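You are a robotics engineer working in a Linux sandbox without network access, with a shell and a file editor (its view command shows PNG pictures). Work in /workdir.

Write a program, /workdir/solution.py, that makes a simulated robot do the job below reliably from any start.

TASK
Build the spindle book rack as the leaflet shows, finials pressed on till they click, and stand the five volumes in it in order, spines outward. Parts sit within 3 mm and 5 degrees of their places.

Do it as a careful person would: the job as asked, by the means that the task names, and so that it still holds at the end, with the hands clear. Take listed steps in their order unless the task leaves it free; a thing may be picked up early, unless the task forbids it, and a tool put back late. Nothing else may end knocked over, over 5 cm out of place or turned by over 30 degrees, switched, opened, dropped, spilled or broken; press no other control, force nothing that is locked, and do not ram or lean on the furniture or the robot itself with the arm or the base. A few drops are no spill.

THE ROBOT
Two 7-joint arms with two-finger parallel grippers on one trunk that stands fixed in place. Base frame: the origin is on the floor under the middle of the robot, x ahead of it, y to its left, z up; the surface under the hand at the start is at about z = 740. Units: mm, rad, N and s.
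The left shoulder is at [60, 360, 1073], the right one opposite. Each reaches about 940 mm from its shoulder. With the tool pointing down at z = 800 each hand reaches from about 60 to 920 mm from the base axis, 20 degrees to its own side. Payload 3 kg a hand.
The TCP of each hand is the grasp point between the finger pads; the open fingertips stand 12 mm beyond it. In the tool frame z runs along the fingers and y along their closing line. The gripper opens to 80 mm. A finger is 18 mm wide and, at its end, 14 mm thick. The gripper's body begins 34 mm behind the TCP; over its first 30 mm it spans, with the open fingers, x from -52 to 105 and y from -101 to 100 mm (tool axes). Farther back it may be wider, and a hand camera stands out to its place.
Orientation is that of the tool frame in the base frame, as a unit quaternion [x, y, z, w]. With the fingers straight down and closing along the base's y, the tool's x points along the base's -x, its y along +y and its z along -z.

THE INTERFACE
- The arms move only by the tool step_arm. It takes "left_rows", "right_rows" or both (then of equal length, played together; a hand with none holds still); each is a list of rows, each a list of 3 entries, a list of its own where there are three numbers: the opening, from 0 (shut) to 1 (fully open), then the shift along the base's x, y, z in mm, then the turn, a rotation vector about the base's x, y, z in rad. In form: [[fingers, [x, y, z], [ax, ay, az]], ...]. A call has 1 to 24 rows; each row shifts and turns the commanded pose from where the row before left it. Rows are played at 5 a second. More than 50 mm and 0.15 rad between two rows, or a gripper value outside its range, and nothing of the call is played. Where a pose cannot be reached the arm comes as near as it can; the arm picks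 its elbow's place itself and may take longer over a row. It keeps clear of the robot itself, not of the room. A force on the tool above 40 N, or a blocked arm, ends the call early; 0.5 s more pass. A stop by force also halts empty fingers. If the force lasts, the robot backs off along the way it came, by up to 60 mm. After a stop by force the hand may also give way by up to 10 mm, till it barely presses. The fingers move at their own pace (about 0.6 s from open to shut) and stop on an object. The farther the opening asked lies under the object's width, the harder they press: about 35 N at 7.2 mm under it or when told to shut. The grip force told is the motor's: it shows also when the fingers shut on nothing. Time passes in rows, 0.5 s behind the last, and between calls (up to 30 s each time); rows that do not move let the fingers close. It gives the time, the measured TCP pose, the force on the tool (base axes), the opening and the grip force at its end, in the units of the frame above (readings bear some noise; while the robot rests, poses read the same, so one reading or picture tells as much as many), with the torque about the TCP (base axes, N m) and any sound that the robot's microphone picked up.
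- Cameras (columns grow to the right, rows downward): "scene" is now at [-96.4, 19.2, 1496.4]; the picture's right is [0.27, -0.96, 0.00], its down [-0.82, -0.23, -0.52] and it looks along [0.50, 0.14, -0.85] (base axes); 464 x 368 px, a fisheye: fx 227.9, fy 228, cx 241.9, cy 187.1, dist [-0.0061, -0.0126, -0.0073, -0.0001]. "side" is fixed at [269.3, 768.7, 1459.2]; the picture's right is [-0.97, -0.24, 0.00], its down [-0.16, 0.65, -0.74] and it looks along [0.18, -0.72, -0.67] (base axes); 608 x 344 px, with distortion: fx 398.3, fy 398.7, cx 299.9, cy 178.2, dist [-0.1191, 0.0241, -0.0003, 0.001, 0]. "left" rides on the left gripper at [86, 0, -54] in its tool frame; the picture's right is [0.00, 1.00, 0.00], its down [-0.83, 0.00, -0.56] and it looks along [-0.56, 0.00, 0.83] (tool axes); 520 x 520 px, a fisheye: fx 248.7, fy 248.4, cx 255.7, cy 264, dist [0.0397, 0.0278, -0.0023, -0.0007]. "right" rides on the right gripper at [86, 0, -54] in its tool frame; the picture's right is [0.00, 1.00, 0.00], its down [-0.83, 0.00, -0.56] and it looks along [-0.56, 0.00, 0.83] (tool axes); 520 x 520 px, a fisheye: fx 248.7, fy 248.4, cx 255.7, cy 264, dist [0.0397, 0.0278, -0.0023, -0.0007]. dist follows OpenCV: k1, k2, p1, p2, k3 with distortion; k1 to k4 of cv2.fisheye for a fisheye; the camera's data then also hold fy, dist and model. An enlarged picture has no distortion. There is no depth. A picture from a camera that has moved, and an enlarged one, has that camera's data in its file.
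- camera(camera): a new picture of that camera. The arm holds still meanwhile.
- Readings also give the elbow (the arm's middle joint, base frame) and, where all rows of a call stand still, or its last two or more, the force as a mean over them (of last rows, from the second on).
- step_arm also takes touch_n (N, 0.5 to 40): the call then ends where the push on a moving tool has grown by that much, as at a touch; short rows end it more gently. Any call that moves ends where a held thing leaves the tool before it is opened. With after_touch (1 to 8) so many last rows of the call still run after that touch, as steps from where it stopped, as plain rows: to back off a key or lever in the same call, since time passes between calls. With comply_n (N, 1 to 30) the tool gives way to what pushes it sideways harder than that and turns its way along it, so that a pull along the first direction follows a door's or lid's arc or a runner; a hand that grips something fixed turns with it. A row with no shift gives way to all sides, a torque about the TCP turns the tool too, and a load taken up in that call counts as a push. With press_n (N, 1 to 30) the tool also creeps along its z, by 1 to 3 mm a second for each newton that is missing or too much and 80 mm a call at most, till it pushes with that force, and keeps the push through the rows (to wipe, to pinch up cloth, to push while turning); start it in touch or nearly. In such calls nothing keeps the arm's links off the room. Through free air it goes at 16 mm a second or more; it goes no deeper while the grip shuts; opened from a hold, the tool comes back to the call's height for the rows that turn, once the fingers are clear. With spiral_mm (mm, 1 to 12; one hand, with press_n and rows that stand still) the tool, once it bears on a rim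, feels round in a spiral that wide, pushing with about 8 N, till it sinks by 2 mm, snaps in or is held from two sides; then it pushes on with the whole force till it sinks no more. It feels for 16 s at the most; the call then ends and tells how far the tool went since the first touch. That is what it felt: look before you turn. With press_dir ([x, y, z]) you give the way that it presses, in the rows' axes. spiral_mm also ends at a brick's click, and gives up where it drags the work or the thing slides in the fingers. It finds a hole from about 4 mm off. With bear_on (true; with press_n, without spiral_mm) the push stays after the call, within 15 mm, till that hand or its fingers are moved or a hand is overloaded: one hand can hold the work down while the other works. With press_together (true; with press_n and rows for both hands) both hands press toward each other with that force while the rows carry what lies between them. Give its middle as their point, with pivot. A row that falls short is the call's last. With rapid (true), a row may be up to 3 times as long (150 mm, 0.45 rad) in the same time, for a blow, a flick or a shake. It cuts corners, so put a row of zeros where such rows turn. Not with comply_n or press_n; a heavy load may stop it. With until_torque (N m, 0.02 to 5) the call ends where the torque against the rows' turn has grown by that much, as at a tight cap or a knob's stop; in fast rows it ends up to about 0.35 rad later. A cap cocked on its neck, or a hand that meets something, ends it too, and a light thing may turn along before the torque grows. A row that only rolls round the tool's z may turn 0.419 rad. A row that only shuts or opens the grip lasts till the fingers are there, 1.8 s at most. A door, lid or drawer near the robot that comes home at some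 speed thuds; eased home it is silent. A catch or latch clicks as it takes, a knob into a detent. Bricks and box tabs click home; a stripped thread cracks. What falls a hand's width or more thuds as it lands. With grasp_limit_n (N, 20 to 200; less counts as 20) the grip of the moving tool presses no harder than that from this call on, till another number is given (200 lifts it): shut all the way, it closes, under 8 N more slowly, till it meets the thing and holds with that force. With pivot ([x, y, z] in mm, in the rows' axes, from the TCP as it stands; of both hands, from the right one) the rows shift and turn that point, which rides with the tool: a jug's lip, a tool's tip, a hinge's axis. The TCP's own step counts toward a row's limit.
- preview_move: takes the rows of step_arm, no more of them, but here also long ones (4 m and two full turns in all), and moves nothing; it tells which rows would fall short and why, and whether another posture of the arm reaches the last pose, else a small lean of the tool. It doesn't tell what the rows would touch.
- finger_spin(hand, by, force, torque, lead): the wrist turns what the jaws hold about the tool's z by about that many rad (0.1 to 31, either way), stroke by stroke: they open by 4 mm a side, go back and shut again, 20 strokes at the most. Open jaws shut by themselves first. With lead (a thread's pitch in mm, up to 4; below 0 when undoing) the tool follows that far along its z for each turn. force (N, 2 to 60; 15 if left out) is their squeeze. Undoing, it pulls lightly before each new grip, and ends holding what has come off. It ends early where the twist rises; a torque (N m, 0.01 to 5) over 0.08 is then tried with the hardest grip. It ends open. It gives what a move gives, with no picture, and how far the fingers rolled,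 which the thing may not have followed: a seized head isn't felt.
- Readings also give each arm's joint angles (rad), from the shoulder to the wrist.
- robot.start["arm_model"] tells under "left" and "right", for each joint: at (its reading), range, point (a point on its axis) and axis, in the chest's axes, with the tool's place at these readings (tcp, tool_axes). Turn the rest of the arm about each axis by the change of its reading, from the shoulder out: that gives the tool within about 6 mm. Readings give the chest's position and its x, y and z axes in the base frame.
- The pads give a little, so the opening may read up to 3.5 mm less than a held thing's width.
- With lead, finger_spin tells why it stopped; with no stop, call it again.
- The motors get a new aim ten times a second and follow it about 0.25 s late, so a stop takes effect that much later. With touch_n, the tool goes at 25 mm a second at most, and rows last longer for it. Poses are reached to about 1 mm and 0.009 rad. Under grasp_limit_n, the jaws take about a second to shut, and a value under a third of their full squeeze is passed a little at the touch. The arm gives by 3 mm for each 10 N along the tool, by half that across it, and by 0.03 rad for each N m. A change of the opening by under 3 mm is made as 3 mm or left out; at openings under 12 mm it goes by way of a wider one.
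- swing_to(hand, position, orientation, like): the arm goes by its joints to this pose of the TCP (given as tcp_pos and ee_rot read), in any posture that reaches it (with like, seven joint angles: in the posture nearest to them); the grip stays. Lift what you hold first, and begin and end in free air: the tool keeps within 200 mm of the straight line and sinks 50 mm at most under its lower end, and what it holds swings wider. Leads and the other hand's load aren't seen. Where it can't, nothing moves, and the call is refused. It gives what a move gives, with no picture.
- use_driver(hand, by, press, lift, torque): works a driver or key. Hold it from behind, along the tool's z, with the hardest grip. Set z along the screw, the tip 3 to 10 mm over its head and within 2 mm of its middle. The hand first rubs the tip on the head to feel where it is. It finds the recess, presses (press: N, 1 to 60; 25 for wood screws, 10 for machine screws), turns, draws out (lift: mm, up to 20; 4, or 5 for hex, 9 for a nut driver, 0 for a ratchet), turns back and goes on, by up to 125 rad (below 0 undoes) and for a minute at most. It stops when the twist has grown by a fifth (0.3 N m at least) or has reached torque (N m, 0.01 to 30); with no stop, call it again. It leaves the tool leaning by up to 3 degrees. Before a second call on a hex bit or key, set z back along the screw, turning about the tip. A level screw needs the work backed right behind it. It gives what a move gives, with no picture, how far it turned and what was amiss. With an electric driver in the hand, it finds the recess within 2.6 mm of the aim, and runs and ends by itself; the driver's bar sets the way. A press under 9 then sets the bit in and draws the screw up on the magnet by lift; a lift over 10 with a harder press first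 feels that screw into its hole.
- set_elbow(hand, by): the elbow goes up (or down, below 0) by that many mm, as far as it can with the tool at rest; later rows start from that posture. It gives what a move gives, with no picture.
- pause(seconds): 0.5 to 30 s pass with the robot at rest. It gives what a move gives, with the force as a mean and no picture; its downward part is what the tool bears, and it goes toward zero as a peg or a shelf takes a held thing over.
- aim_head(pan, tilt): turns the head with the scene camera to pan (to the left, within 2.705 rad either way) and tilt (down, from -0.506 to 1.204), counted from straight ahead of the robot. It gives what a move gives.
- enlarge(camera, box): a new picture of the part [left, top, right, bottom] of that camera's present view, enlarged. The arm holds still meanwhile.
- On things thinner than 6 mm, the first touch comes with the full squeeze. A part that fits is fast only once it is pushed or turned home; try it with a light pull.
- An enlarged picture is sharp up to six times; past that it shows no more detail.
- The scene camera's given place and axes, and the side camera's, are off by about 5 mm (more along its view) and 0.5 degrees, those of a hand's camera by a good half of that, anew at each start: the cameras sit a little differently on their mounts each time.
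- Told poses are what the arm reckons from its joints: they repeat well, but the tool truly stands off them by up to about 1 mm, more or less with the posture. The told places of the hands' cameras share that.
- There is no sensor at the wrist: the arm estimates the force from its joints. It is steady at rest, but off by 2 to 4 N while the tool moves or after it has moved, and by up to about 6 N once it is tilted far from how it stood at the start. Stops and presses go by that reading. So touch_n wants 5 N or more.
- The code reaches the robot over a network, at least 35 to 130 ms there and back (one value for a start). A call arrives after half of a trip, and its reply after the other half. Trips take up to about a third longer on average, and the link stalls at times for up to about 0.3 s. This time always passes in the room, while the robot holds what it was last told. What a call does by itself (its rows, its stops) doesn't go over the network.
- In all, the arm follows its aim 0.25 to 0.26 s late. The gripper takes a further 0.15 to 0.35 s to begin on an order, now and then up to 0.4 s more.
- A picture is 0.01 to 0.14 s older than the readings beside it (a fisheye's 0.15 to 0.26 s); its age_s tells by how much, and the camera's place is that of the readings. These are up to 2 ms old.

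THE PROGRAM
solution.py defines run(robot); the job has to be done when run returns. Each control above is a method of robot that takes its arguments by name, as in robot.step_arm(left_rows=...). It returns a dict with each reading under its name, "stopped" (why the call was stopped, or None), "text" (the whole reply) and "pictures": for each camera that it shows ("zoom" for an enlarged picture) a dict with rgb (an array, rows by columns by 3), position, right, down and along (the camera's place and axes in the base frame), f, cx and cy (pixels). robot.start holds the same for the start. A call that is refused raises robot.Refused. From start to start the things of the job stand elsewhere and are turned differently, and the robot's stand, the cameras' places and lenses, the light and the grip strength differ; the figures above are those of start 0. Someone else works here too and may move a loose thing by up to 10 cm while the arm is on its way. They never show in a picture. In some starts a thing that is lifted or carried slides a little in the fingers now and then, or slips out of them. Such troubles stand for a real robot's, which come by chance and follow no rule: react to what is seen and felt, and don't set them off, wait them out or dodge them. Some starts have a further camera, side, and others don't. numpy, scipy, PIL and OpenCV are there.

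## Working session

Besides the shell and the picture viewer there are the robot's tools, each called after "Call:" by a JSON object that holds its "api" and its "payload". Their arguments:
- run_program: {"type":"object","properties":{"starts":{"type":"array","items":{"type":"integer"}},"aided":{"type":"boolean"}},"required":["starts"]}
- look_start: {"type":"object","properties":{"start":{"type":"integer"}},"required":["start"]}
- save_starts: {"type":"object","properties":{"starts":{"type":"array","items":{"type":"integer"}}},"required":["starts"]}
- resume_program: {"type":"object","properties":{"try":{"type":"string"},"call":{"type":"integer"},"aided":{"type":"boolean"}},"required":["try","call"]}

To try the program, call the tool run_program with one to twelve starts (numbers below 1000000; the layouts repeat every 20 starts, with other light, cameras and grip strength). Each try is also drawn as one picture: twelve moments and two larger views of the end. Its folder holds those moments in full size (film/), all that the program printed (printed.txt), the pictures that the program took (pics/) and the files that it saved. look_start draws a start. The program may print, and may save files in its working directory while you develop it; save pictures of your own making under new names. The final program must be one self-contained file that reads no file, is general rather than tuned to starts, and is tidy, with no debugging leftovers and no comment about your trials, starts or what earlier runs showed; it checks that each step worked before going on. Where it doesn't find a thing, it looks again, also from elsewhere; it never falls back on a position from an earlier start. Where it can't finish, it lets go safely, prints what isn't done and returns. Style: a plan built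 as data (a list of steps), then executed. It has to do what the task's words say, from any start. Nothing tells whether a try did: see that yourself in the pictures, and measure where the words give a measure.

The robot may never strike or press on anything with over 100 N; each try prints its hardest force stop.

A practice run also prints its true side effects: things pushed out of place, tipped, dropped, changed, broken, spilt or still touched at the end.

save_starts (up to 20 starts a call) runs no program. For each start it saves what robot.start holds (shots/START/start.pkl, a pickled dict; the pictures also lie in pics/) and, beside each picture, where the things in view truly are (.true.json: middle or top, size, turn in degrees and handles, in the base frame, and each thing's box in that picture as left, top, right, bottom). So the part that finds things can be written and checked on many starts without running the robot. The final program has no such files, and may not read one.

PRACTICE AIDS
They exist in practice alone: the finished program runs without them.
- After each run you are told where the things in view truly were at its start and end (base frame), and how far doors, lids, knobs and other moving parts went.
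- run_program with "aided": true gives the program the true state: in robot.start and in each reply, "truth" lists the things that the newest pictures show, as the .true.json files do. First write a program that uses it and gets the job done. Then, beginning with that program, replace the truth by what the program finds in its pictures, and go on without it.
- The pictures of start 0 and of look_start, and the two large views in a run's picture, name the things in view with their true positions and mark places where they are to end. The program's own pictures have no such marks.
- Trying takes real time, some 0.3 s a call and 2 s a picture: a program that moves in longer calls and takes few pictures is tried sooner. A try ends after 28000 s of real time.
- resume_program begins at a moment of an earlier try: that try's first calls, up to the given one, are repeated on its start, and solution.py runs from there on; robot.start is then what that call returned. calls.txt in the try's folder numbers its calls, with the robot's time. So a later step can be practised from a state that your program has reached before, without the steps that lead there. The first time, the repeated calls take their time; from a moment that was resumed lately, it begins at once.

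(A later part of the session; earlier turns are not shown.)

```bash
cd /workdir/dev/src; cat 10_* 20_* 25_*
```

```text
import contextlib
import copy
import itertools
from dataclasses import dataclass

import cv2
import numpy as np
from scipy import fft
from scipy.spatial import KDTree
from scipy.spatial.transform import Rotation

# ---------------------------------------------------------------- geometry
# Poses are 4 x 4 matrices in the base frame, lengths are mm, named angles are degrees.

X, Y, Z = np.eye(3)


def frame(position=(0, 0, 0), rotation=np.eye(3)):
    pose = np.eye(4)
    pose[:3, :3], pose[:3, 3] = rotation, position
    return pose


def shift(x=0.0, y=0.0, z=0.0):
    return frame((x, y, z))


def spin(rotvec):
    return Rotation.from_rotvec(rotvec).as_matrix()


def rotvec(rotation):
    return Rotation.from_matrix(rotation).as_rotvec()


def turn(axis, degrees):
    return frame(rotation=spin(axis * np.radians(degrees)))


def flat(x, y, z, yaw=0.0):
    return shift(x, y, z) @ turn(Z, yaw)


def nudge(six):
    """The small motion with these three shifts (mm) and three turns (rad)."""
    return frame(six[:3], spin(six[3:]))


def inverse(pose):
    return frame(-pose[:3, :3].T @ pose[:3, 3], pose[:3, :3].T)


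def apply(pose, points):
    return np.asarray(points, float) @ pose[:3, :3].T + pose[:3, 3]


def where(pose):
    return pose[:3, 3].copy()


def heading(pose):
    return np.degrees(np.arctan2(pose[1, 0], pose[0, 0]))


def wrap(degrees, period=360.0):
    return (degrees + period / 2) % period - period / 2


def length(vectors):
    return np.linalg.norm(vectors, axis=-1)


def unit(vectors):
    return vectors / np.maximum(length(vectors), 1e-9)[..., None]


def distance(a, b):
    return float(length(where(a) - where(b)))


def angle(a, b):
    return float(np.degrees(length(rotvec(a[:3, :3].T @ b[:3, :3]))))


DOWN = turn(Y, 180)


def pointing(position, yaw=0.0, tilt=0.0):
    """A tool pose with the fingers down; a tilt over 0 raises the camera, one under 0 lowers it."""
    return shift(*position) @ turn(Z, yaw) @ turn(Y, tilt) @ DOWN


class Boxes:
    """A set of solid boxes."""

    def __init__(self, poses=(), halves=()):
        self.poses = np.reshape(poses, (-1, 4, 4))
        self.halves = np.reshape(halves, (-1, 3))

    @classmethod
    def spanning(cls, *spans):
        """Each span is (x0, x1, y0, y1, z0, z1)."""
        spans = np.reshape(np.array(spans, float), (-1, 3, 2))
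        return cls([frame(s.mean(1)) for s in spans], np.abs(np.diff(spans))[..., 0] / 2)

    def at(self, pose):
        return Boxes(pose @ self.poses, self.halves)

    def grown(self, by):
        return Boxes(self.poses, self.halves + by)

    def __add__(self, other):
        return Boxes(np.concatenate([self.poses, other.poses]), np.concatenate([self.halves, other.halves]))

    def __getitem__(self, some):
        return Boxes(self.poses[some], self.halves[some])

    def corners(self):
        signs = np.array(list(itertools.product((-1, 1), repeat=3)))
        return ((signs * self.halves[:, None]) @ self.poses[:, :3, :3].swapaxes(1, 2)
                + self.poses[:, None, :3, 3]).reshape(-1, 3)

    def middle(self):
        return (self.corners().min(0) + self.corners().max(0)) / 2

    def lowest(self, poses):
        """For each pose of this set, the height of its lowest corner."""
        return (poses[..., 2, :3] @ self.corners().T).min(-1) + poses[..., 2, 3]

    def local(self, points):
        return np.einsum("...bi,bij->...bj", points[..., None, :] - self.poses[:, :3, 3], self.poses[:, :3, :3])

    def distances(self, points):
        """From each point to each box."""
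        return length(np.maximum(np.abs(self.local(points)) - self.halves, 0))

    def hide(self, points, eye):
        """Which of the points lie behind a box, seen from eye."""
        start = self.local(eye)
        ray = self.local(points) - start
        ray[np.abs(ray) < 1e-9] = 1e-9
        a, b = (-self.halves - start) / ray, (self.halves - start) / ray
        enter, leave = np.minimum(a, b).max(-1), np.maximum(a, b).min(-1)
        return ((enter < leave) & (enter < 1) & (leave > 0)).any(-1)

    def gaps(self, poses, others, cap=40.0):
        """For each pose of this set, its least gap to the others (under 0: they overlap)."""
        poses = np.reshape(poses, (-1, 4, 4))
        least = np.full(len(poses), cap)
        mine = poses[:, None] @ self.poses
        rough = others.distances(mine[..., :3, 3]) - length(self.halves)[:, None]
        k, i, j = np.nonzero(rough < cap)
        a, b = mine[k, i, :3, :3].swapaxes(1, 2), others.poses[j, :3, :3].swapaxes(1, 2)
        crossed = np.cross(a[:, :, None], b[:, None]).reshape(-1, 9, 3)
        axes = np.concatenate([a, b, unit(crossed) * (length(crossed) > 1e-3)[..., None]], 1)
        apart = np.abs(np.einsum("nai,ni->na", axes, mine[k, i, :3, 3] - others.poses[j, :3, 3]))
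        for box_axes, halves in ((a, self.halves[i]), (b, others.halves[j])):
            apart -= np.einsum("nab,nb->na", np.abs(axes @ box_axes.swapaxes(1, 2)), halves)
        apart[length(axes) < 0.5] = -np.inf
        np.minimum.at(least, k, apart.max(1, initial=-np.inf))
        return least


# ---------------------------------------------------------------- shapes
# An edge is six vectors: a point, the way along it, the way out, the normals of the two faces that meet there,
# and how the colour inside is expected to differ from that outside (brightness, redness, yellowness).

DARK, BRIGHT, EITHER = (-1, 0, 0), (1, 0, 0), (0, 0, 0)
MAHOGANY, BEECH, BRASS, SLATE = (0.1, 2, 0), (0.3, 1.5, 2), (0, 0.2, 0.6), (-0.5, -1, -1.5)


def edge(point, along, out, first, second, contrast):
    return np.array([point, along, out, first, second, contrast], float)


def moved(edges, pose):
    edges = np.array(edges, float).reshape(-1, 6, 3)
    edges[:, :5] = edges[:, :5] @ pose[:3, :3].T
    edges[:, 0] += where(pose)
    return edges


def oblong(half_x, half_y, x=0.0, y=0.0):
    return np.array([(1, 1), (-1, 1), (-1, -1), (1, -1)]) * (half_x, half_y) + (x, y)


def circle(radius, x=0.0, y=0.0, sides=16):
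    angles = np.arange(sides) * 2 * np.pi / sides
    return np.c_[np.cos(angles), np.sin(angles)] * radius / np.cos(np.pi / sides) + (x, y)


def stations(start, end, step):
    count = max(1, round(float(length(end - start)) / step))
    return start + np.outer(np.arange(count) + 0.5, end - start) / count


def sides(corners, z, step):
    """Points round a level, counter-clockwise outline, each with the way along and the way out."""
    corners = np.c_[corners, np.full(len(corners), z)]
    for start, end in zip(corners, np.roll(corners, -1, 0)):
        along = unit(end - start)
        for point in stations(start, end, step):
            yield point, along, np.cross(along, Z)


def patch(corners, z, contrast, step=7.0):
    """The edges of a patch on a face that looks up."""
    return [edge(point, along, out, Z, Z, contrast) for point, along, out in sides(corners, z, step)]


def prism(corners, low, high, contrast, step=7.0, fewest=3):
    edges = [edge(point, along, out + cap, cap, out, contrast)
             for z, cap in ((low, -Z), (high, Z)) for point, along, out in sides(corners, z, step)]
    outs = [out for _, _, out in sides(corners, 0, np.inf)]
    for corner, before, after in zip(corners, np.roll(outs, 1, 0), outs):
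        edges += [edge(point, Z, before + after, before, after, contrast)
                  for point in stations(np.r_[corner, low], np.r_[corner, high], min(step, (high - low) / fewest))]
    return edges


def rims(profile, contrast):
    """The sharp rings of a turned body; its profile is a list of (height, radius) from the foot up."""
    profile = np.array([(profile[0][0], 0), *profile, (profile[-1][0], 0)], float)
    slopes = unit(np.diff(profile, axis=0))
    edges = []
    for (z, radius), below, above in zip(profile[1:-1], slopes, slopes[1:]):
        if below @ above < 0.8 and below[0] * above[1] < below[1] * above[0] and radius > 2:
            for point, along, out in sides(circle(radius), z, np.inf):
                first, second = below[0] * out - below[1] * Z, above[0] * out - above[1] * Z
                edges.append(edge(point, along, first + second, first, second, contrast))
    return edges


def contour(profile, contrast, eye):
    """The outline of a turned body as it is seen from eye."""
    heights, radii = np.transpose(profile)
    z = np.arange(heights[0] + 0.3, heights[-1] - 0.1, 0.1)
    radius = np.interp(z, heights, radii)
    slope = np.gradient(radius, z)
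    cosine = (radius + slope * (eye[2] - z)) / max(np.hypot(*eye[:2]), 1e-6)
    z, radius, slope, cosine = (values[np.abs(cosine) < 0.995, None] for values in (z, radius, slope, cosine))
    toward = unit(eye * (1, 1, 0))
    edges = []
    for side in (-1, 1):
        radial = cosine * toward + side * np.sqrt(1 - cosine ** 2) * np.cross(Z, toward)
        points, outs = radius * radial + z * Z, radial - slope * Z
        walked = np.cumsum(length(np.cross(np.diff(points, axis=0, prepend=points[:1]), unit(eye))))
        some = np.unique(walked // min(2.5, np.ptp(heights) / 10), return_index=True)[1]
        points, outs = points[some], outs[some]
        edges.append(np.stack([points, unit(np.cross(outs, eye - points)), outs, eye - points, points - eye,
                               np.tile(contrast, (len(some), 1))], 1))
    return np.concatenate(edges)


class Shape:
    """What a thing looks like and the room it takes, in its own frame."""

    def __init__(self, boxes, edges=(), turned=(), cores=None):
        self.boxes = boxes
        self.cores = boxes.grown(-2.5) if cores is None else cores
        self.edges = moved(edges, np.eye(4))
        self.turned = list(turned)

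    @classmethod
    def lathed(cls, boxes, *pieces):
        """Each piece is a profile and its contrast."""
        heights, radii = np.concatenate([profile for profile, _ in pieces]).T
        levels = np.linspace(heights[0], heights[-1], 6)
        spans = [(-r, r, -r, r, z0, z1) for z0, z1 in zip(levels, levels[1:])
                 for r in [0.65 * np.interp(np.linspace(z0, z1), heights, radii).min()]]
        return cls(boxes, [e for piece in pieces for e in rims(*piece)], [(np.eye(4), *piece) for piece in pieces],
                   Boxes.spanning(*spans).grown(-0.2))

    def at(self, pose):
        return Shape(self.boxes.at(pose), moved(self.edges, pose),
                     [(pose @ axis, *piece) for axis, *piece in self.turned], self.cores.at(pose))

    def __add__(self, other):
        return Shape(self.boxes + other.boxes, np.concatenate([self.edges, other.edges]),
                     self.turned + other.turned, self.cores + other.cores)

    @staticmethod
    def joined(shapes):
        """Several shapes as one, without the edges where they touch."""
        whole = Shape(Boxes())
        for shape in shapes:
            others = sum((other.boxes for other in shapes if other is not shape), Boxes())
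            free = others.distances(shape.edges[:, 0]).min(1, initial=9) > 1.2
            whole += Shape(shape.boxes, shape.edges[free], shape.turned, shape.cores)
        return whole

    def outline(self, eye):
        """The edges that show from eye. Creases, where the thing lies on both sides, have no known contrast."""
        edges = np.concatenate([self.edges] + [moved(contour(*piece, apply(inverse(axis), eye)), axis)
                                               for axis, *piece in self.turned])
        facing = np.einsum("nfi,ni->nf", unit(edges[:, 3:5]), unit(eye - edges[:, 0])) > 0.03
        crease = facing.all(1) & (edges[:, 3] != edges[:, 4]).any(1)
        edges[crease, 5] = EITHER
        edges = edges[facing.any(1) & ~(crease & ((edges[:, 3] * edges[:, 4]).sum(1) > 0.8))]
        return edges[~self.cores.hide(edges[:, 0], eye)]


# ---------------------------------------------------------------- the parts
# A part's frame has its origin in the middle of its foot, z up, and x across the way it is gripped (along it for a
# rail). The base's x runs to the right and its y to the back, seen from its label.

TABLE = 740.0
POSTS = [(-101.5, 56), (101.5, 56), (-101.5, -56), (101.5, -56)]
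SLOTS = [(u, -8) for u in (-58.8, -19.6, 19.6, 58.8)]
COVERS = {"red": (0, 1, -0.1), "blue": (0, -0.6, -0.8), "yellow": (0, 0.3, 0.95), "green": (0, -0.9, 0.4),
          "purple": (0, 0.35, -0.95)}

BASE = Shape(
    Boxes.spanning((-124, 124, -78, 78, 0, 15), (-118.5, 118.5, -72.5, 72.5, 15, 34)),
    prism(oblong(118.5, 72.6), 15.5, 34, MAHOGANY, 9)
    + [e for post in POSTS for e in patch(circle(6.1, *post), 33.2, DARK)]
    + [e for slot in SLOTS for e in patch(oblong(6.45, 45.4, *slot), 33.2, DARK)])

SPINDLE = Shape.lathed(
    Boxes.spanning((-6, 6, -6, 6, 0, 14), (-9, 9, -9, 9, 14, 72), (-4, 4, -4, 4, 72, 96)),
    ([(0, 4.9), (1.2, 5.9), (14, 5.9)], (0.5, 0, 1)),
    ([(14, 8.7), (20, 8.9), (24.5, 6.8), (36, 8.4), (56, 6.9), (62, 8.8), (71.8, 8.8)], MAHOGANY),
    ([(71.8, 3.9), (94, 3.9), (96, 2.8)], (0.3, 0.7, 1.5)))

FINIAL = Shape.lathed(
    Boxes.spanning((-9, 9, -9, 9, 0, 13), (-10, 10, -10, 10, 13, 29.5)),
    ([(0, 9), (11.3, 9), (13.3, 7.05), (17.3, 9.3), (18.1, 9.7), (19.1, 10), (20.1, 10.1), (21.8, 10), (23, 9.7),
      (24, 9.4), (25, 8.9), (25.9, 8.3), (26.7, 7.3), (27.4, 5.9), (28.2, 3.2), (29.4, 0.1)], BRASS))
BALL = shift(z=20.1)  # where the finial is widest
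ON_ITS_SIDE = shift(-14.6, 0, 9) @ turn(Y, 87)
PIN = Shape.lathed(Boxes(), ([(0.5, 3.9), (8, 3.9), (10, 2.8)], (0, 0.7, 1.5)))  # as far as it stands over the rails


def divider_shape():
    angles = np.radians(np.linspace(0, 90, 5))
    corner = np.c_[np.cos(angles), np.sin(angles)] * 18 + (26.8, 57.8)
    outline = np.r_[[(-44.8, 0.2), (44.8, 0.2)], corner, corner[::-1] * (-1, 1)]
    shape = Shape(Boxes.spanning((-45, 45, 0, 76, -6, 6)), prism(outline, -5.9, 5.9, (0.3, 2, 0), 9, 8),
                  cores=Boxes.spanning((-43, 43, 2, 62, -4.5, 4.5), (-32, 32, 2, 74, -4.5, 4.5)))
    return shape.at(frame(rotation=np.array([Y, Z, X]).T))


def rail_shape(hole, laps):
    """A rail with a hole that far to either side. laps gives, for each halved end, the heights that it spans."""
    low, high = (side * (hole - 9 if side in laps else hole + 9.1) for side in (-1, 1))
    edges = prism(oblong((high - low) / 2, 9.1, (high + low) / 2), 0, 14, BEECH)
    spans = [(low, high, -9, 9, 0, 14)]
    for side, (foot, top) in laps.items():
        edges = [e for e in edges if side * e[0, 0] < hole - 9.1 or not foot <= e[0, 2] <= top]
        edges += [e for e in prism(oblong(9.1, 9.1, side * hole), foot, top, BEECH, 6) if side * e[0, 0] > hole - 9]
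        spans.append((side * (hole - 12), side * (hole + 9), -9, 9, foot, top))
    for side in (-1, 1):
        edges += patch(circle(4.3, side * hole, 0, 12), laps.get(side, (0, 14))[1] - 0.3, DARK)
    return Shape(Boxes.spanning(*spans), edges, cores=Boxes.spanning(*spans).grown(-1.5))


def book_shape(cover):
    """A volume. Its few edges that run across are set closer, as they alone tell how far back it stands."""
    coarse, fine = (prism(oblong(11.8, 50), 0, 142, np.multiply(cover, 1.5) + (-0.3, 0, 0), step)
                    + patch(oblong(9.95, 47.7, 0, 0.6), 139, BRIGHT, 0.7 * step) for step in (12, 2.2))
    edges = [e for e in coarse if abs(e[1, 0]) < 0.5]
    edges += [e for e in fine if abs(e[1, 0]) > 0.5 and abs(e[0, 0]) < 9.5 and e[0, 1] < 49.9 and e[0, 2] < 141]
    return Shape(Boxes.spanning((-12, 12, -50, 50, 0, 142)), edges, cores=Boxes.spanning((-10, 10, -48, 48, 2, 136)))


def holder_shape(half_x, half_y, height):
    return Shape(Boxes.spanning((-half_x, half_x, -half_y, half_y, 0, height)),
                 prism(oblong(half_x, half_y), 0, height, SLATE, 12))


def pad_shape(side):
    """The dark pad of a finger, in the tool's frame with the jaws shut."""
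    edges = [edge((9, side * y, 10.2), Y, Z, X, Z, DARK) for y in np.linspace(1.5, 8.5, 5)]
    edges += [edge((9, side * 9.5, z), Z, side * Y, X, X, DARK) for z in np.linspace(-3, 9, 7)]
    edges += [edge((-9, side * y, -4.65), Y, -Z, -Z, -X, DARK) for y in np.linspace(1, 6, 4)]
    return Shape(Boxes(), edges)


DIVIDER, BOOK = divider_shape(), book_shape((0, 0, 0))
LONG_RAIL, SHORT_RAIL = rail_shape(101.5, {-1: (0, 7), 1: (0, 7)}), rail_shape(56, {1: (7, 14)})
PADS = {side: pad_shape(side) for side in (-1, 1)}

# The leaflet's frame lies in the middle of its foot, with x to the back. It leans, it is known by its drawing of the
# rack from above, and it stands before a wall.
LEAFLET = Shape(
    Boxes.spanning((-213, 213, 0, 312, -100, 0)),
    patch(oblong(54.6, 33.7, 100.3, 48.4), 0, DARK)
    + [e for k in range(-2, 3) for e in patch(oblong(4.3, 20.3, 100.3 + 17.3 * k, 45.2), 0, BRIGHT, 10)],
).at(turn(Y, 11) @ frame(rotation=np.array([-Y, Z, -X]).T))
WALL = Shape(Boxes.spanning((0, 600, -1500, 1500, 0, 1500)),
             [edge((0, y, 0), Y, -X, Z, Z, (0, -1, -2)) for y in np.linspace(-370, -250, 25)])


@dataclass(eq=False)
class Grip:
    """A way to hold a part: the tool's pose in the part's frame, and the width between the jaws."""
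    pose: np.ndarray
    width: float
    cost: float = 0.0  # how much worse than the best way it is


@dataclass(eq=False)
class Kind:
    """What is known of one kind of part. Heights count from its seat in the rack."""
    shape: Shape
    period: float  # the turn about z after which it looks the same
    grips: list
    mouth: float  # the height at which it begins to enter
    releases: tuple  # heights at which it may be let go
    rest: np.ndarray = None  # its pose on the table, if it can be set down there
    other_grips: list = ()  # these only serve to move it about

    def turns(self):
        return np.array([turn(Z, yaw) for yaw in np.arange(0, 360, self.period)])


def top_grips(width, height, yaws, tilts, offsets=(0,), cost=0.0):
    """Grips from above; a tilted hand holds higher, as one corner of its fingers reaches lower."""
    return [Grip(pointing((offset, 0, height + abs(tilt) / 15), yaw, tilt), width, cost + abs(tilt) / 10 + abs(offset) / 25)
            for yaw in yaws for tilt in tilts for offset in offsets]


def low_grips(rest, width, spot, yaws, tilts, cost=0.0):
    """Grips on a part in this rest, over a spot of the table, with the fingertips just off it. The first tilt is best."""
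    return [Grip(inverse(rest) @ pointing((*spot[:2], 14.5 + min(abs(tilt) / 12, 2)), yaw, tilt), width,
                 cost + abs(tilt - tilts[0]) / 15) for yaw in yaws for tilt in tilts]


def finial_grips(tilts):
    """Grips on a lying finial from all sides: on its ball, keeping off the collar, or from its ball to its foot."""
    grips, centre = [], where(ON_ITS_SIDE @ BALL)
    for skew in range(-42, 43, 7):
        along = turn(Z, skew)[:3, 0]
        grips += low_grips(ON_ITS_SIDE, 20, centre + along * abs(skew) / 9, (skew, skew + 180), tilts, abs(skew) / 10)
        ball, foot = centre + 9.7 * along, where(ON_ITS_SIDE) - 9 * np.sign(skew) * Y
        grips += low_grips(ON_ITS_SIDE, round((ball - foot) @ along), (ball + foot) / 2, (skew - 90, skew + 90), tilts, 4)
    return grips


TILTS = (0, -15, -30, 15)
KINDS = {
    "divider": Kind(DIVIDER, 180, top_grips(12, 65, [90], TILTS) + top_grips(12, 70, [90], TILTS, cost=1), 16, (1, 5), np.eye(4)),
    "spindle": Kind(SPINDLE, 15, top_grips(8, 87, [0], TILTS) + top_grips(8, 94, [0], TILTS, cost=1), 14, (1, 4, 7)),
    "long rail": Kind(LONG_RAIL, 180, top_grips(18, 14.5, [0], (0, -15, 15), (0, -30, 30)), 24, (1, 6, 12), np.eye(4),
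                      top_grips(18, 14.5, [0], (0, -25, 25), (-55, 55, -80, 80))),
    "short rail": Kind(SHORT_RAIL, 360, top_grips(18, 14.5, [0, 180], (0, -15, 15), (0, -20, 20)), 17, (1, 6, 11),
                       np.eye(4), top_grips(18, 14.5, [0, 180], (0, -25, 25), (-38, 38, -54, 54))),
    "finial": Kind(FINIAL, 15, low_grips(ON_ITS_SIDE, 20, where(ON_ITS_SIDE @ BALL), [0], (48, 54, 42)), 10, (0,),
                   ON_ITS_SIDE, finial_grips((0, -15, -25, 22))),
    **{colour + " volume": Kind(book_shape(cover), 360, top_grips(24, 140, [90, -90], TILTS), 60, (1,), np.eye(4))
       for colour, cover in COVERS.items()},
}

# Each holder with what it holds, and where.
HOLDERS = {
    "divider": (holder_shape(94.7, 55.7, 13.5), DIVIDER, [shift(x, 0, 6) for x in (-72, -24, 24, 72)]),
    "spindle": (holder_shape(95, 21.7, 17.5), SPINDLE, [shift(x, 0, 8) for x in (-75, -25, 25, 75)]),
    "volume": (holder_shape(87.8, 126.9, 15), BOOK,
               [shift(x, y, 6) for x, y in ((-66, 68), (0, 68), (66, 68), (-33, -68), (33, -68))]),
}


@dataclass(eq=False)
class Seat:
    """A place in the rack, in the base's frame, and the kind of part that belongs there."""
    name: str
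    part: str
    pose: np.ndarray

    def holds(self, error):
        """Whether a part sits right that is seen to be off its place by this error."""
        middle = KINDS[self.part].shape.boxes.middle()
        return error is not None and length(apply(error, middle) - middle) < 2.8 and angle(error, np.eye(4)) < 4.5


CORNERS = ["back left", "back right", "front left", "front right"]
DIVIDER_SEATS = [Seat(f"divider {k + 1}", "divider", shift(*slot, 18)) for k, slot in enumerate(SLOTS)]
SPINDLE_SEATS = [Seat(f"{corner} spindle", "spindle", shift(*post, 20)) for corner, post in zip(CORNERS, POSTS)]
RAIL_SEATS = [Seat("back rail", "long rail", shift(0, 56, 92)),
              Seat("left rail", "short rail", flat(-101.5, 0, 92, 90)),
              Seat("right rail", "short rail", flat(101.5, 0, 92, 90))]
FINIAL_SEATS = [Seat(f"{corner} finial", "finial", shift(*post, 106)) for corner, post in zip(CORNERS, POSTS)]
VOLUME_SEATS = [Seat(f"volume {k + 1}", colour + " volume", shift(39.2 * (k - 2), -7.3, 34))
                for k, colour in enumerate(COVERS)]
SEATS = DIVIDER_SEATS + SPINDLE_SEATS + RAIL_SEATS + FINIAL_SEATS + VOLUME_SEATS
```

```bash
cd /workdir/dev/src; cat 30_* 32_* 34_* 40_*
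```

```text
# ---------------------------------------------------------------- pictures

def camera_pose(picture):
    axes = np.array([picture["right"], picture["down"], picture["along"]]).T
    return frame(picture["position"], Rotation.from_matrix(axes).as_matrix())


def pixels(lens, local):
    """Where points, given in the camera's own frame, show in a picture with this lens."""
    x, y, z = np.moveaxis(local, -1, 0)
    if lens.get("model") == "fisheye":
        radius = np.maximum(np.hypot(x, y), 1e-9)
        theta = np.arctan2(radius, z)
        scale = theta * np.polyval([*lens["dist"][::-1], 1], theta ** 2) / radius
    else:
        scale = 1 / np.maximum(z, 1e-3)
    return np.stack([lens["cx"] + lens["f"] * x * scale, lens["cy"] + lens.get("fy", lens["f"]) * y * scale], -1)


class View:
    """A hand's picture as brightness, redness and yellowness (all logarithmic), with its camera."""

    def __init__(self, picture, tool, mount, blinds):
        self.lens, self.tool, self.blinds = picture, tool, blinds
        self.enlarged = picture.get("model") != "fisheye"
        self.set_mount(mount)
        r, g, b = np.moveaxis(np.log(cv2.GaussianBlur(picture["rgb"].astype(np.float32), (0, 0), 0.7) + 6), -1, 0)
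        self.colours = np.dstack([(r + g + b) / 3, r - g, g - b])

    def set_mount(self, mount):
        self.pose = self.tool @ mount
        self.eye = where(self.pose)

    def project(self, points):
        return pixels(self.lens, apply(inverse(self.pose), points))

    def covers(self, points, border=3):
        local = apply(inverse(self.pose), points)
        height, width = self.colours.shape[:2]
        u, v = np.moveaxis(pixels(self.lens, local), -1, 0)
        inside = (u > border) & (u < width - 1 - border) & (v > border) & (v < height - 1 - border)
        return inside & (local[..., 2] > 0.45 * length(local))

    def shows(self, points, screens=Boxes()):
        return self.covers(points) & ~(self.blinds + screens).hide(points, self.eye)

    def colour(self, points):
        """The colours at a list or a grid of points."""
        return self.sample(self.project(points))

    def sample(self, spots):
        grid = spots.reshape(len(spots), -1, 2).astype(np.float32)
        found = cv2.remap(self.colours, grid, None, cv2.INTER_LINEAR, borderMode=cv2.BORDER_REPLICATE)
        return found.reshape(*spots.shape[:-1], 3)


def edge_steps(view, spots, normals, contrasts, reach, keep=6):
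    """The strongest steps in colour across each edge: how far out they lie (pixels) and their weights."""
    half = int(np.clip(reach.max(), 6, 70))
    offsets = np.arange(-half - 2, half + 3)
    line = spots[:, None] + offsets[:, None] * normals[:, None]
    along = normals[:, None, ::-1] * (1, -1)
    colours = np.mean([view.sample(line + aside * along) for aside in (-2, 0, 2)], 0)
    steps = colours[:, :-2] - colours[:, 2:]
    size = length(steps * (1, 2, 2))
    known = contrasts.any(1)[:, None]
    score = np.where(known, np.maximum(np.einsum("nki,ni->nk", steps, contrasts), 0) + 0.25 * size, 0.6 * size)
    before, peak, after = score[:, :-2], score[:, 1:-1], score[:, 2:]
    places = offsets[2:-2] + np.clip(0.5 * (before - after) / np.minimum(before - 2 * peak + after, -1e-6), -0.5, 0.5)
    weights = peak ** 2 / (peak ** 2 + 0.09 ** 2) * (0.6 + 0.4 * np.minimum(peak / 0.4, 1))
    weights *= (peak >= before) & (peak > after) & (np.abs(places) < reach[:, None])
    order = np.argsort(-weights, 1)[:, :keep]
    return np.take_along_axis(places, order, 1), np.take_along_axis(weights, order, 1)


def gather(staging, guess, spread):
    """For every edge that shows: how the unknowns move it, the steps found near it, and how big a mm is there."""
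    sightings = staging(guess * spread)
    nudged = [staging((guess + 0.01 * e) * spread) for e in np.eye(len(spread))]
    found = []
    for k, (view, shape, pose, screens) in enumerate(sightings):
        edges = shape.outline(where(inverse(pose)))
        local = moved(edges, pose)
        points = apply(view.pose, local[:, 0])
        shown = view.covers(points) & ~screens.hide(points, view.eye)
        shown &= length(np.cross(local[:, 1], unit(local[:, 0]))) > 0.25
        if shown.sum() >= 4:
            edges, local = edges[shown], local[shown]
            spots = pixels(view.lens, local[:, 0])
            normals = unit(pixels(view.lens, local[:, 0] + 0.1 * local[:, 1]) - spots)[:, ::-1] * (1, -1)
            outward = pixels(view.lens, local[:, 0] + 0.1 * local[:, 2]) - spots
            normals *= np.where((normals * outward).sum(1) < 0, -1, 1)[:, None]
            slopes = np.stack([((pixels(view.lens, apply(other[k][2], edges[:, 0])) - spots) * normals).sum(1) * 100
                               for other in nudged], 1)
            found.append((view, spots, normals, edges[:, 5], slopes, view.lens["f"] / length(local[:, 0])))
    return found


def adjust(staging, spread):
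    """The unknowns that best lay the staged shapes' edges on the pictures, and the share of the edges that are then
    met. staging(unknowns) lists (view, shape, its pose in the camera's frame, what may hide it);
    spread tells how far each unknown is likely to lie from 0."""
    guess, support = np.zeros(len(spread)), 0.0
    for width, tries in ((1.0, 700), (0.25, 60)):
        found = gather(staging, guess, spread)
        if not found:
            break
        steps = [edge_steps(view, spots, normals, contrasts, 2.6 * width * length(slopes) + 4)
                 for view, spots, normals, contrasts, slopes, _ in found]
        places, weights = (np.concatenate(part).astype(np.float32) for part in zip(*steps))
        contrasts, slopes, scales = (np.concatenate([f[k] for f in found]) for k in (3, 4, 5))
        fine = np.maximum(0.7, 0.3 * scales)
        trust = min(0.5, 40 * len(found) / len(places))

        def meet(changes, blur):
            misses = places - (changes @ slopes.T).astype(np.float32)[..., None]
            return misses, weights * np.exp(-0.5 * (misses / blur[:, None].astype(np.float32)) ** 2)

        def merit(changes, blur):
            met = meet(changes, blur)[1].max(-1)
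            return trust * np.log(met + 0.15).sum(1) - 0.5 * ((guess + changes) ** 2).sum(1)

        changes = np.random.default_rng(0).normal(0, width, (tries, len(spread))) * (np.arange(tries) > 0)[:, None]
        rough = np.hypot(fine, 0.2 * width * length(slopes))
        changes = changes[np.argsort(-merit(changes, rough))[:8]]
        for share in (1, 1, 0.7, 0.7, 0.45, 0.45, 0.25, 0.25, 0.1, 0.1, 0, 0, 0):
            blur = fine + share * (rough - fine)
            misses, met = meet(changes, blur)
            met = trust * met / (met.sum(-1, keepdims=True) + 0.15) / blur[:, None] ** 2
            system = np.einsum("sn,ni,nj->sij", met.sum(-1), slopes, slopes, optimize=True) + np.eye(len(spread))
            changes += np.linalg.solve(system, ((met * misses).sum(-1) @ slopes - guess - changes)[..., None])[..., 0]
        change = changes[np.argmax(merit(changes, fine))]
        guess = guess + change
        known = contrasts.any(1)
        support = float(meet(change[None], 2 * fine)[1].max(-1)[0, known].sum() / max(known.sum(), 12))
    return guess * spread, support


SEEN, GLIMPSED = 0.55, 0.4  # the support from which on a shape counts as found, and as being where it should be


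@dataclass
class Match:
    """A pose for a shape, and the share of its edges that the pictures bear out."""
    pose: np.ndarray
    support: float


def best(matches):
    return max(matches, key=lambda match: match.support, default=Match(np.eye(4), 0.0))


def fit(shape, pose, views, spread, screens=Boxes()):
    """Moves a shape onto what the views show. spread holds its doubt: mm along, and degrees about, its own axes."""
    spread = np.r_[spread[:3], np.radians(spread[3:])]
    free = np.eye(6)[spread > 0]
    cameras = [(view, inverse(view.pose) @ pose, view.blinds + screens) for view in views]

    def staging(unknowns):
        change = nudge(unknowns @ free)
        return [(view, shape, seen @ change, hiding) for view, seen, hiding in cameras]

    unknowns, support = adjust(staging, spread[spread > 0])
    return Match(pose @ nudge(unknowns @ free), support)


def refit(shape, pose, views, spread, starts, screens=Boxes()):
    """Fits a shape that is most likely still at this pose, but may have moved: about as far as one of the starts."""
    steady = fit(shape, pose, views, np.minimum(spread, (0.8, 0.8, 0.8, 0.4, 0.4, 0.4)), screens)
    shifted = max((fit(shape, pose @ start, views, spread, screens) for start in starts),
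                  key=lambda match: match.support - (distance(match.pose, pose) + angle(match.pose, pose) / 2) / 200)
    return shifted if shifted.support > steady.support + 0.04 else steady


def layers(shape):
    """A shape's outline as it shows from above, sorted into level layers of one contrast each."""
    edges = [e for e in shape.outline(np.array([1.0, 1.0, 1e4])) if e[5].any() and abs(e[1, 2]) < 0.8]
    for axis, profile, contrast in shape.turned:
        if axis[2, 2] > 0.9 and profile[-1][0] - profile[0][0] > 20:
            heights, radii = np.transpose(profile)
            for z in np.arange(heights[0] + 4, heights[-1], 12):
                edges += list(moved(patch(circle(np.interp(z, heights, radii), sides=8), z, contrast, 99), axis))
    groups = {}
    for e in edges:
        groups.setdefault((round(e[0, 2] / 6), *e[5]), []).append(e)
    return [np.array(group) for group in groups.values() if len(group) >= 0.04 * len(edges)]


def slope_field(views, points, contrast):
    """How a colour rises over a level grid of points, as complex numbers up to size 1, averaged over the views."""
    total, weights = 0, 0.1
    for view in views:
        level = (view.colour(points) @ contrast).astype(np.float32)
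        slope = (cv2.Sobel(level, cv2.CV_32F, 0, 1) + 1j * cv2.Sobel(level, cv2.CV_32F, 1, 0)) / 4
        some = points[::3, ::3]
        weight = view.shows(some) * (350 / length(some - view.eye)) ** 2
        weight = cv2.resize(weight, level.shape[::-1])
        total, weights = total + weight * slope / np.hypot(np.abs(slope), 0.2), weights + weight
    return total / weights


def scan(shape, views, low, high, period=360.0, count=6, foot=TABLE, cell=3.0):
    """The likeliest upright poses of a shape between the corners low and high, best first."""
    groups = layers(shape)
    radius = max(length(group[:, 0, :2]).max() for group in groups)
    origin = np.subtract(low[:2], radius)
    size = [cv2.getOptimalDFTSize(int((high[k] - low[k] + 2 * radius) / cell) + 1) for k in (0, 1)]
    grid = origin + cell * np.moveaxis(np.indices(size), 0, -1)
    spectra = [fft.fft2(slope_field(views, np.dstack([grid, np.full(size, foot + group[:, 0, 2].mean())]),
                                    group[0, 5]).astype(np.complex64)) for group in groups]
    yaws = np.arange(0, period, min(20, np.degrees(1.8 * cell / radius)))
    top, top_yaw = np.full(size, -1.0), np.zeros(size)
    for yaw in yaws:
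        product = 0
        for group, spectrum in zip(groups, spectra):
            edges = moved(group, turn(Z, yaw))
            template = np.zeros(size, np.complex64)
            np.add.at(template, tuple(np.round(edges[:, 0, :2] / cell).astype(int).T), -unit(edges[:, 2, :2]) @ (1, 1j))
            product = product + spectrum * fft.fft2(template).conj()
        score = fft.ifft2(product).real / sum(map(len, groups))
        top_yaw[score > top] = yaw
        top = np.maximum(top, score)
    top[((grid < low[:2]) | (grid > high[:2])).any(-1)] = -1
    found = []
    for _ in range(count):
        peak = np.unravel_index(np.argmax(top), size)
        found.append(Match(flat(*grid[peak], foot, top_yaw[peak]), float(top[peak])))
        top[length(grid - grid[peak]) < 15] = -1
    return found


# ---------------------------------------------------------------- the arms

PALM = Boxes.spanning(
    (-20, 20, -101, 101, -112, -34),
    (-52, 32, -18, 18, -100, -46),
    (30, 84, -6, 6, -102, -68),
    (-45, 45, -97, 97, -160, -112),
) + Boxes([shift(92, 0, -68) @ turn(Y, -34)], [(12.5, 17, 12.5)])


FINGER = (Boxes.spanning((-9, 9, 0, 14.5, -7, 12), (-10.5, 10.5, 12, 27.5, -34, -23))
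          + Boxes([shift(0, 16.4, -18.4) @ turn(X, 38)], [(10, 5.5, 10.2)]))


def fingers(gap):
    return FINGER.at(shift(y=gap / 2)) + FINGER.at(turn(Z, 180) @ shift(y=gap / 2))


class Kinematics:
    """The joints of one arm, for finding out beforehand which poses it can take."""

    def __init__(self, model, chest):
        self.zero = np.array(model["at"])
        self.low, self.high = np.array(model["range"]).T
        self.points = np.array(model["point"]) + chest
        self.axes = unit(np.array(model["axis"]))
        self.twists = np.zeros((7, 4, 4))
        self.twists[:, :3, :3] = np.cross(np.eye(3), self.axes[:, None])
        self.twists[:, :3, 3] = np.cross(self.points, self.axes)
        self.tool = frame(np.array(model["tcp"]) + chest,
                          Rotation.from_matrix(np.array(model["tool_axes"]).T).as_matrix())
        self.shoulder = self.points[0]
        self.rest = np.array([0.0, 0.3, 0.0, 1.9, 0.0, 0.94, 0.0])
        self.side = float(np.sign(self.shoulder[1]))

    def forward(self, angles):
        """Tool poses, and a point on and the direction of each joint's axis."""
        turns = (angles - self.zero).T[..., None, None]
        twists = self.twists[:, None]
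        joints = np.eye(4) + np.sin(turns) * twists + (1 - np.cos(turns)) * (twists @ twists)
        links = np.stack(list(itertools.accumulate(joints, np.matmul)), 1)
        points = (links[..., :3, :3] @ self.points[..., None])[..., 0] + links[..., :3, 3]
        return links[:, -1] @ self.tool, points, (links[..., :3, :3] @ self.axes[..., None])[..., 0]

    def split(self, poses):
        """Each pose's bearing from the shoulder, its yaw within the wrist's range, and its lean."""
        offset = poses[..., :3, 3] - self.shoulder
        bearing = np.degrees(np.arctan2(offset[..., 1], offset[..., 0]))
        upright = poses[..., :3, :3] @ DOWN[:3, :3].T
        yaw = np.degrees(np.arctan2(upright[..., 1, 0] - upright[..., 0, 1], upright[..., 0, 0] + upright[..., 1, 1]))
        middle = bearing + self.side * np.degrees(self.low[6] + self.high[6]) / 2
        yaw = middle + wrap(yaw - middle)
        return bearing, yaw, rotvec(spin(np.multiply.outer(-np.radians(yaw), Z)) @ upright)

    def solve(self, poses):
        """Joint angles with the elbow up, and how far they stay from their limits (under 0: out of reach)."""
        poses = np.reshape(poses, (-1, 4, 4))
        bearing, yaw, _ = self.split(poses)
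        angles = np.tile(self.rest, (len(poses), 1))
        angles[:, 0] = -self.side * np.radians(bearing)
        angles[:, 6] = self.side * np.radians(yaw - bearing)
        weights = np.array([1, 1, 0.35, 1, 1, 1, 1])
        for step in range(30):
            tool, points, axes = self.forward(angles)
            error = np.concatenate([(poses[:, :3, 3] - tool[:, :3, 3]) / 300,
                                    np.cross(tool[:, :3, :3], poses[:, :3, :3], axis=1).sum(2) / 2], 1)
            jacobian = np.concatenate([np.cross(axes, tool[:, None, :3, 3] - points) / 300, axes], 2).swapaxes(1, 2)
            pull = np.zeros_like(angles)
            if step < 20:
                pull[:, 2], pull[:, 4] = -0.4 * angles[:, 2], -0.08 * angles[:, 4]
            weighted = jacobian * weights
            system = weighted @ jacobian.swapaxes(1, 2) + 0.002 * np.eye(6)
            wanted = np.linalg.solve(system, error[..., None] - jacobian @ pull[..., None])
            change = pull + (weighted.swapaxes(1, 2) @ wanted)[..., 0]
            change *= np.minimum(1, 0.4 / np.maximum(np.abs(change).max(1, keepdims=True), 1e-9))
            angles = np.clip(angles + change, self.low, self.high)
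            angles[:, 3] = np.maximum(angles[:, 3], 0.62)
        spare = np.minimum(angles - self.low, self.high - angles)
        spare[:, 3] = np.minimum(spare[:, 3], angles[:, 3] - 0.62)
        return angles, np.where(length(error) < 0.005, spare.min(1), -1.0)

    def link_gaps(self, angles, obstacles):
        """The least gap between the arm's links, taken as balls, and the obstacles."""
        tool, points, axes = self.forward(angles)
        elbow, wrist, back = points[:, 3], points[:, 5], -tool[:, :3, 2]
        balls = [(tool[:, :3, 3] + 185 * back, 52), (tool[:, :3, 3] + 225 * back, 52), (wrist, 62),
                 (wrist + 60 * axes[:, 5], 55), (wrist - 60 * axes[:, 5], 55)]
        balls += [(wrist + share * (elbow - wrist), 85) for share in (0.25, 0.5, 0.75, 1.0)]
        return np.min([obstacles.distances(centre).min(1, initial=999) - radius for centre, radius in balls], 0)

    def between(self, start, goal, step=25.0):
        """Poses from start (left out) to goal. The wrist goes straight but for a bend round the shoulder."""
        wrist = shift(z=-207)
        _, yaws, leans = self.split(np.array([start, goal]))
        points = np.linspace(where(start @ wrist), where(goal @ wrist), 100) - self.shoulder
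        radii = length(points[:, :2])
        points[:, :2] *= np.maximum(1, min(370, radii[0], radii[-1]) / radii)[:, None]
        walked = np.cumsum(length(np.diff(points, axis=0, prepend=points[:1])) + 1e-6)
        yawing, leaning = np.radians(yaws[1] - yaws[0]), length(leans[1] - leans[0])
        count = int(max(walked[-1] + 230 * leaning, 280 * np.hypot(yawing, leaning)) / step) + 1
        return [flat(*[np.interp(share * walked[-1], walked, values) for values in (points + self.shoulder).T],
                     yaws[0] + share * (yaws[1] - yaws[0]))
                @ frame(rotation=spin(leans[0] + share * (leans[1] - leans[0]))) @ DOWN @ inverse(wrist)
                for share in np.arange(1, count + 1) / count]
```

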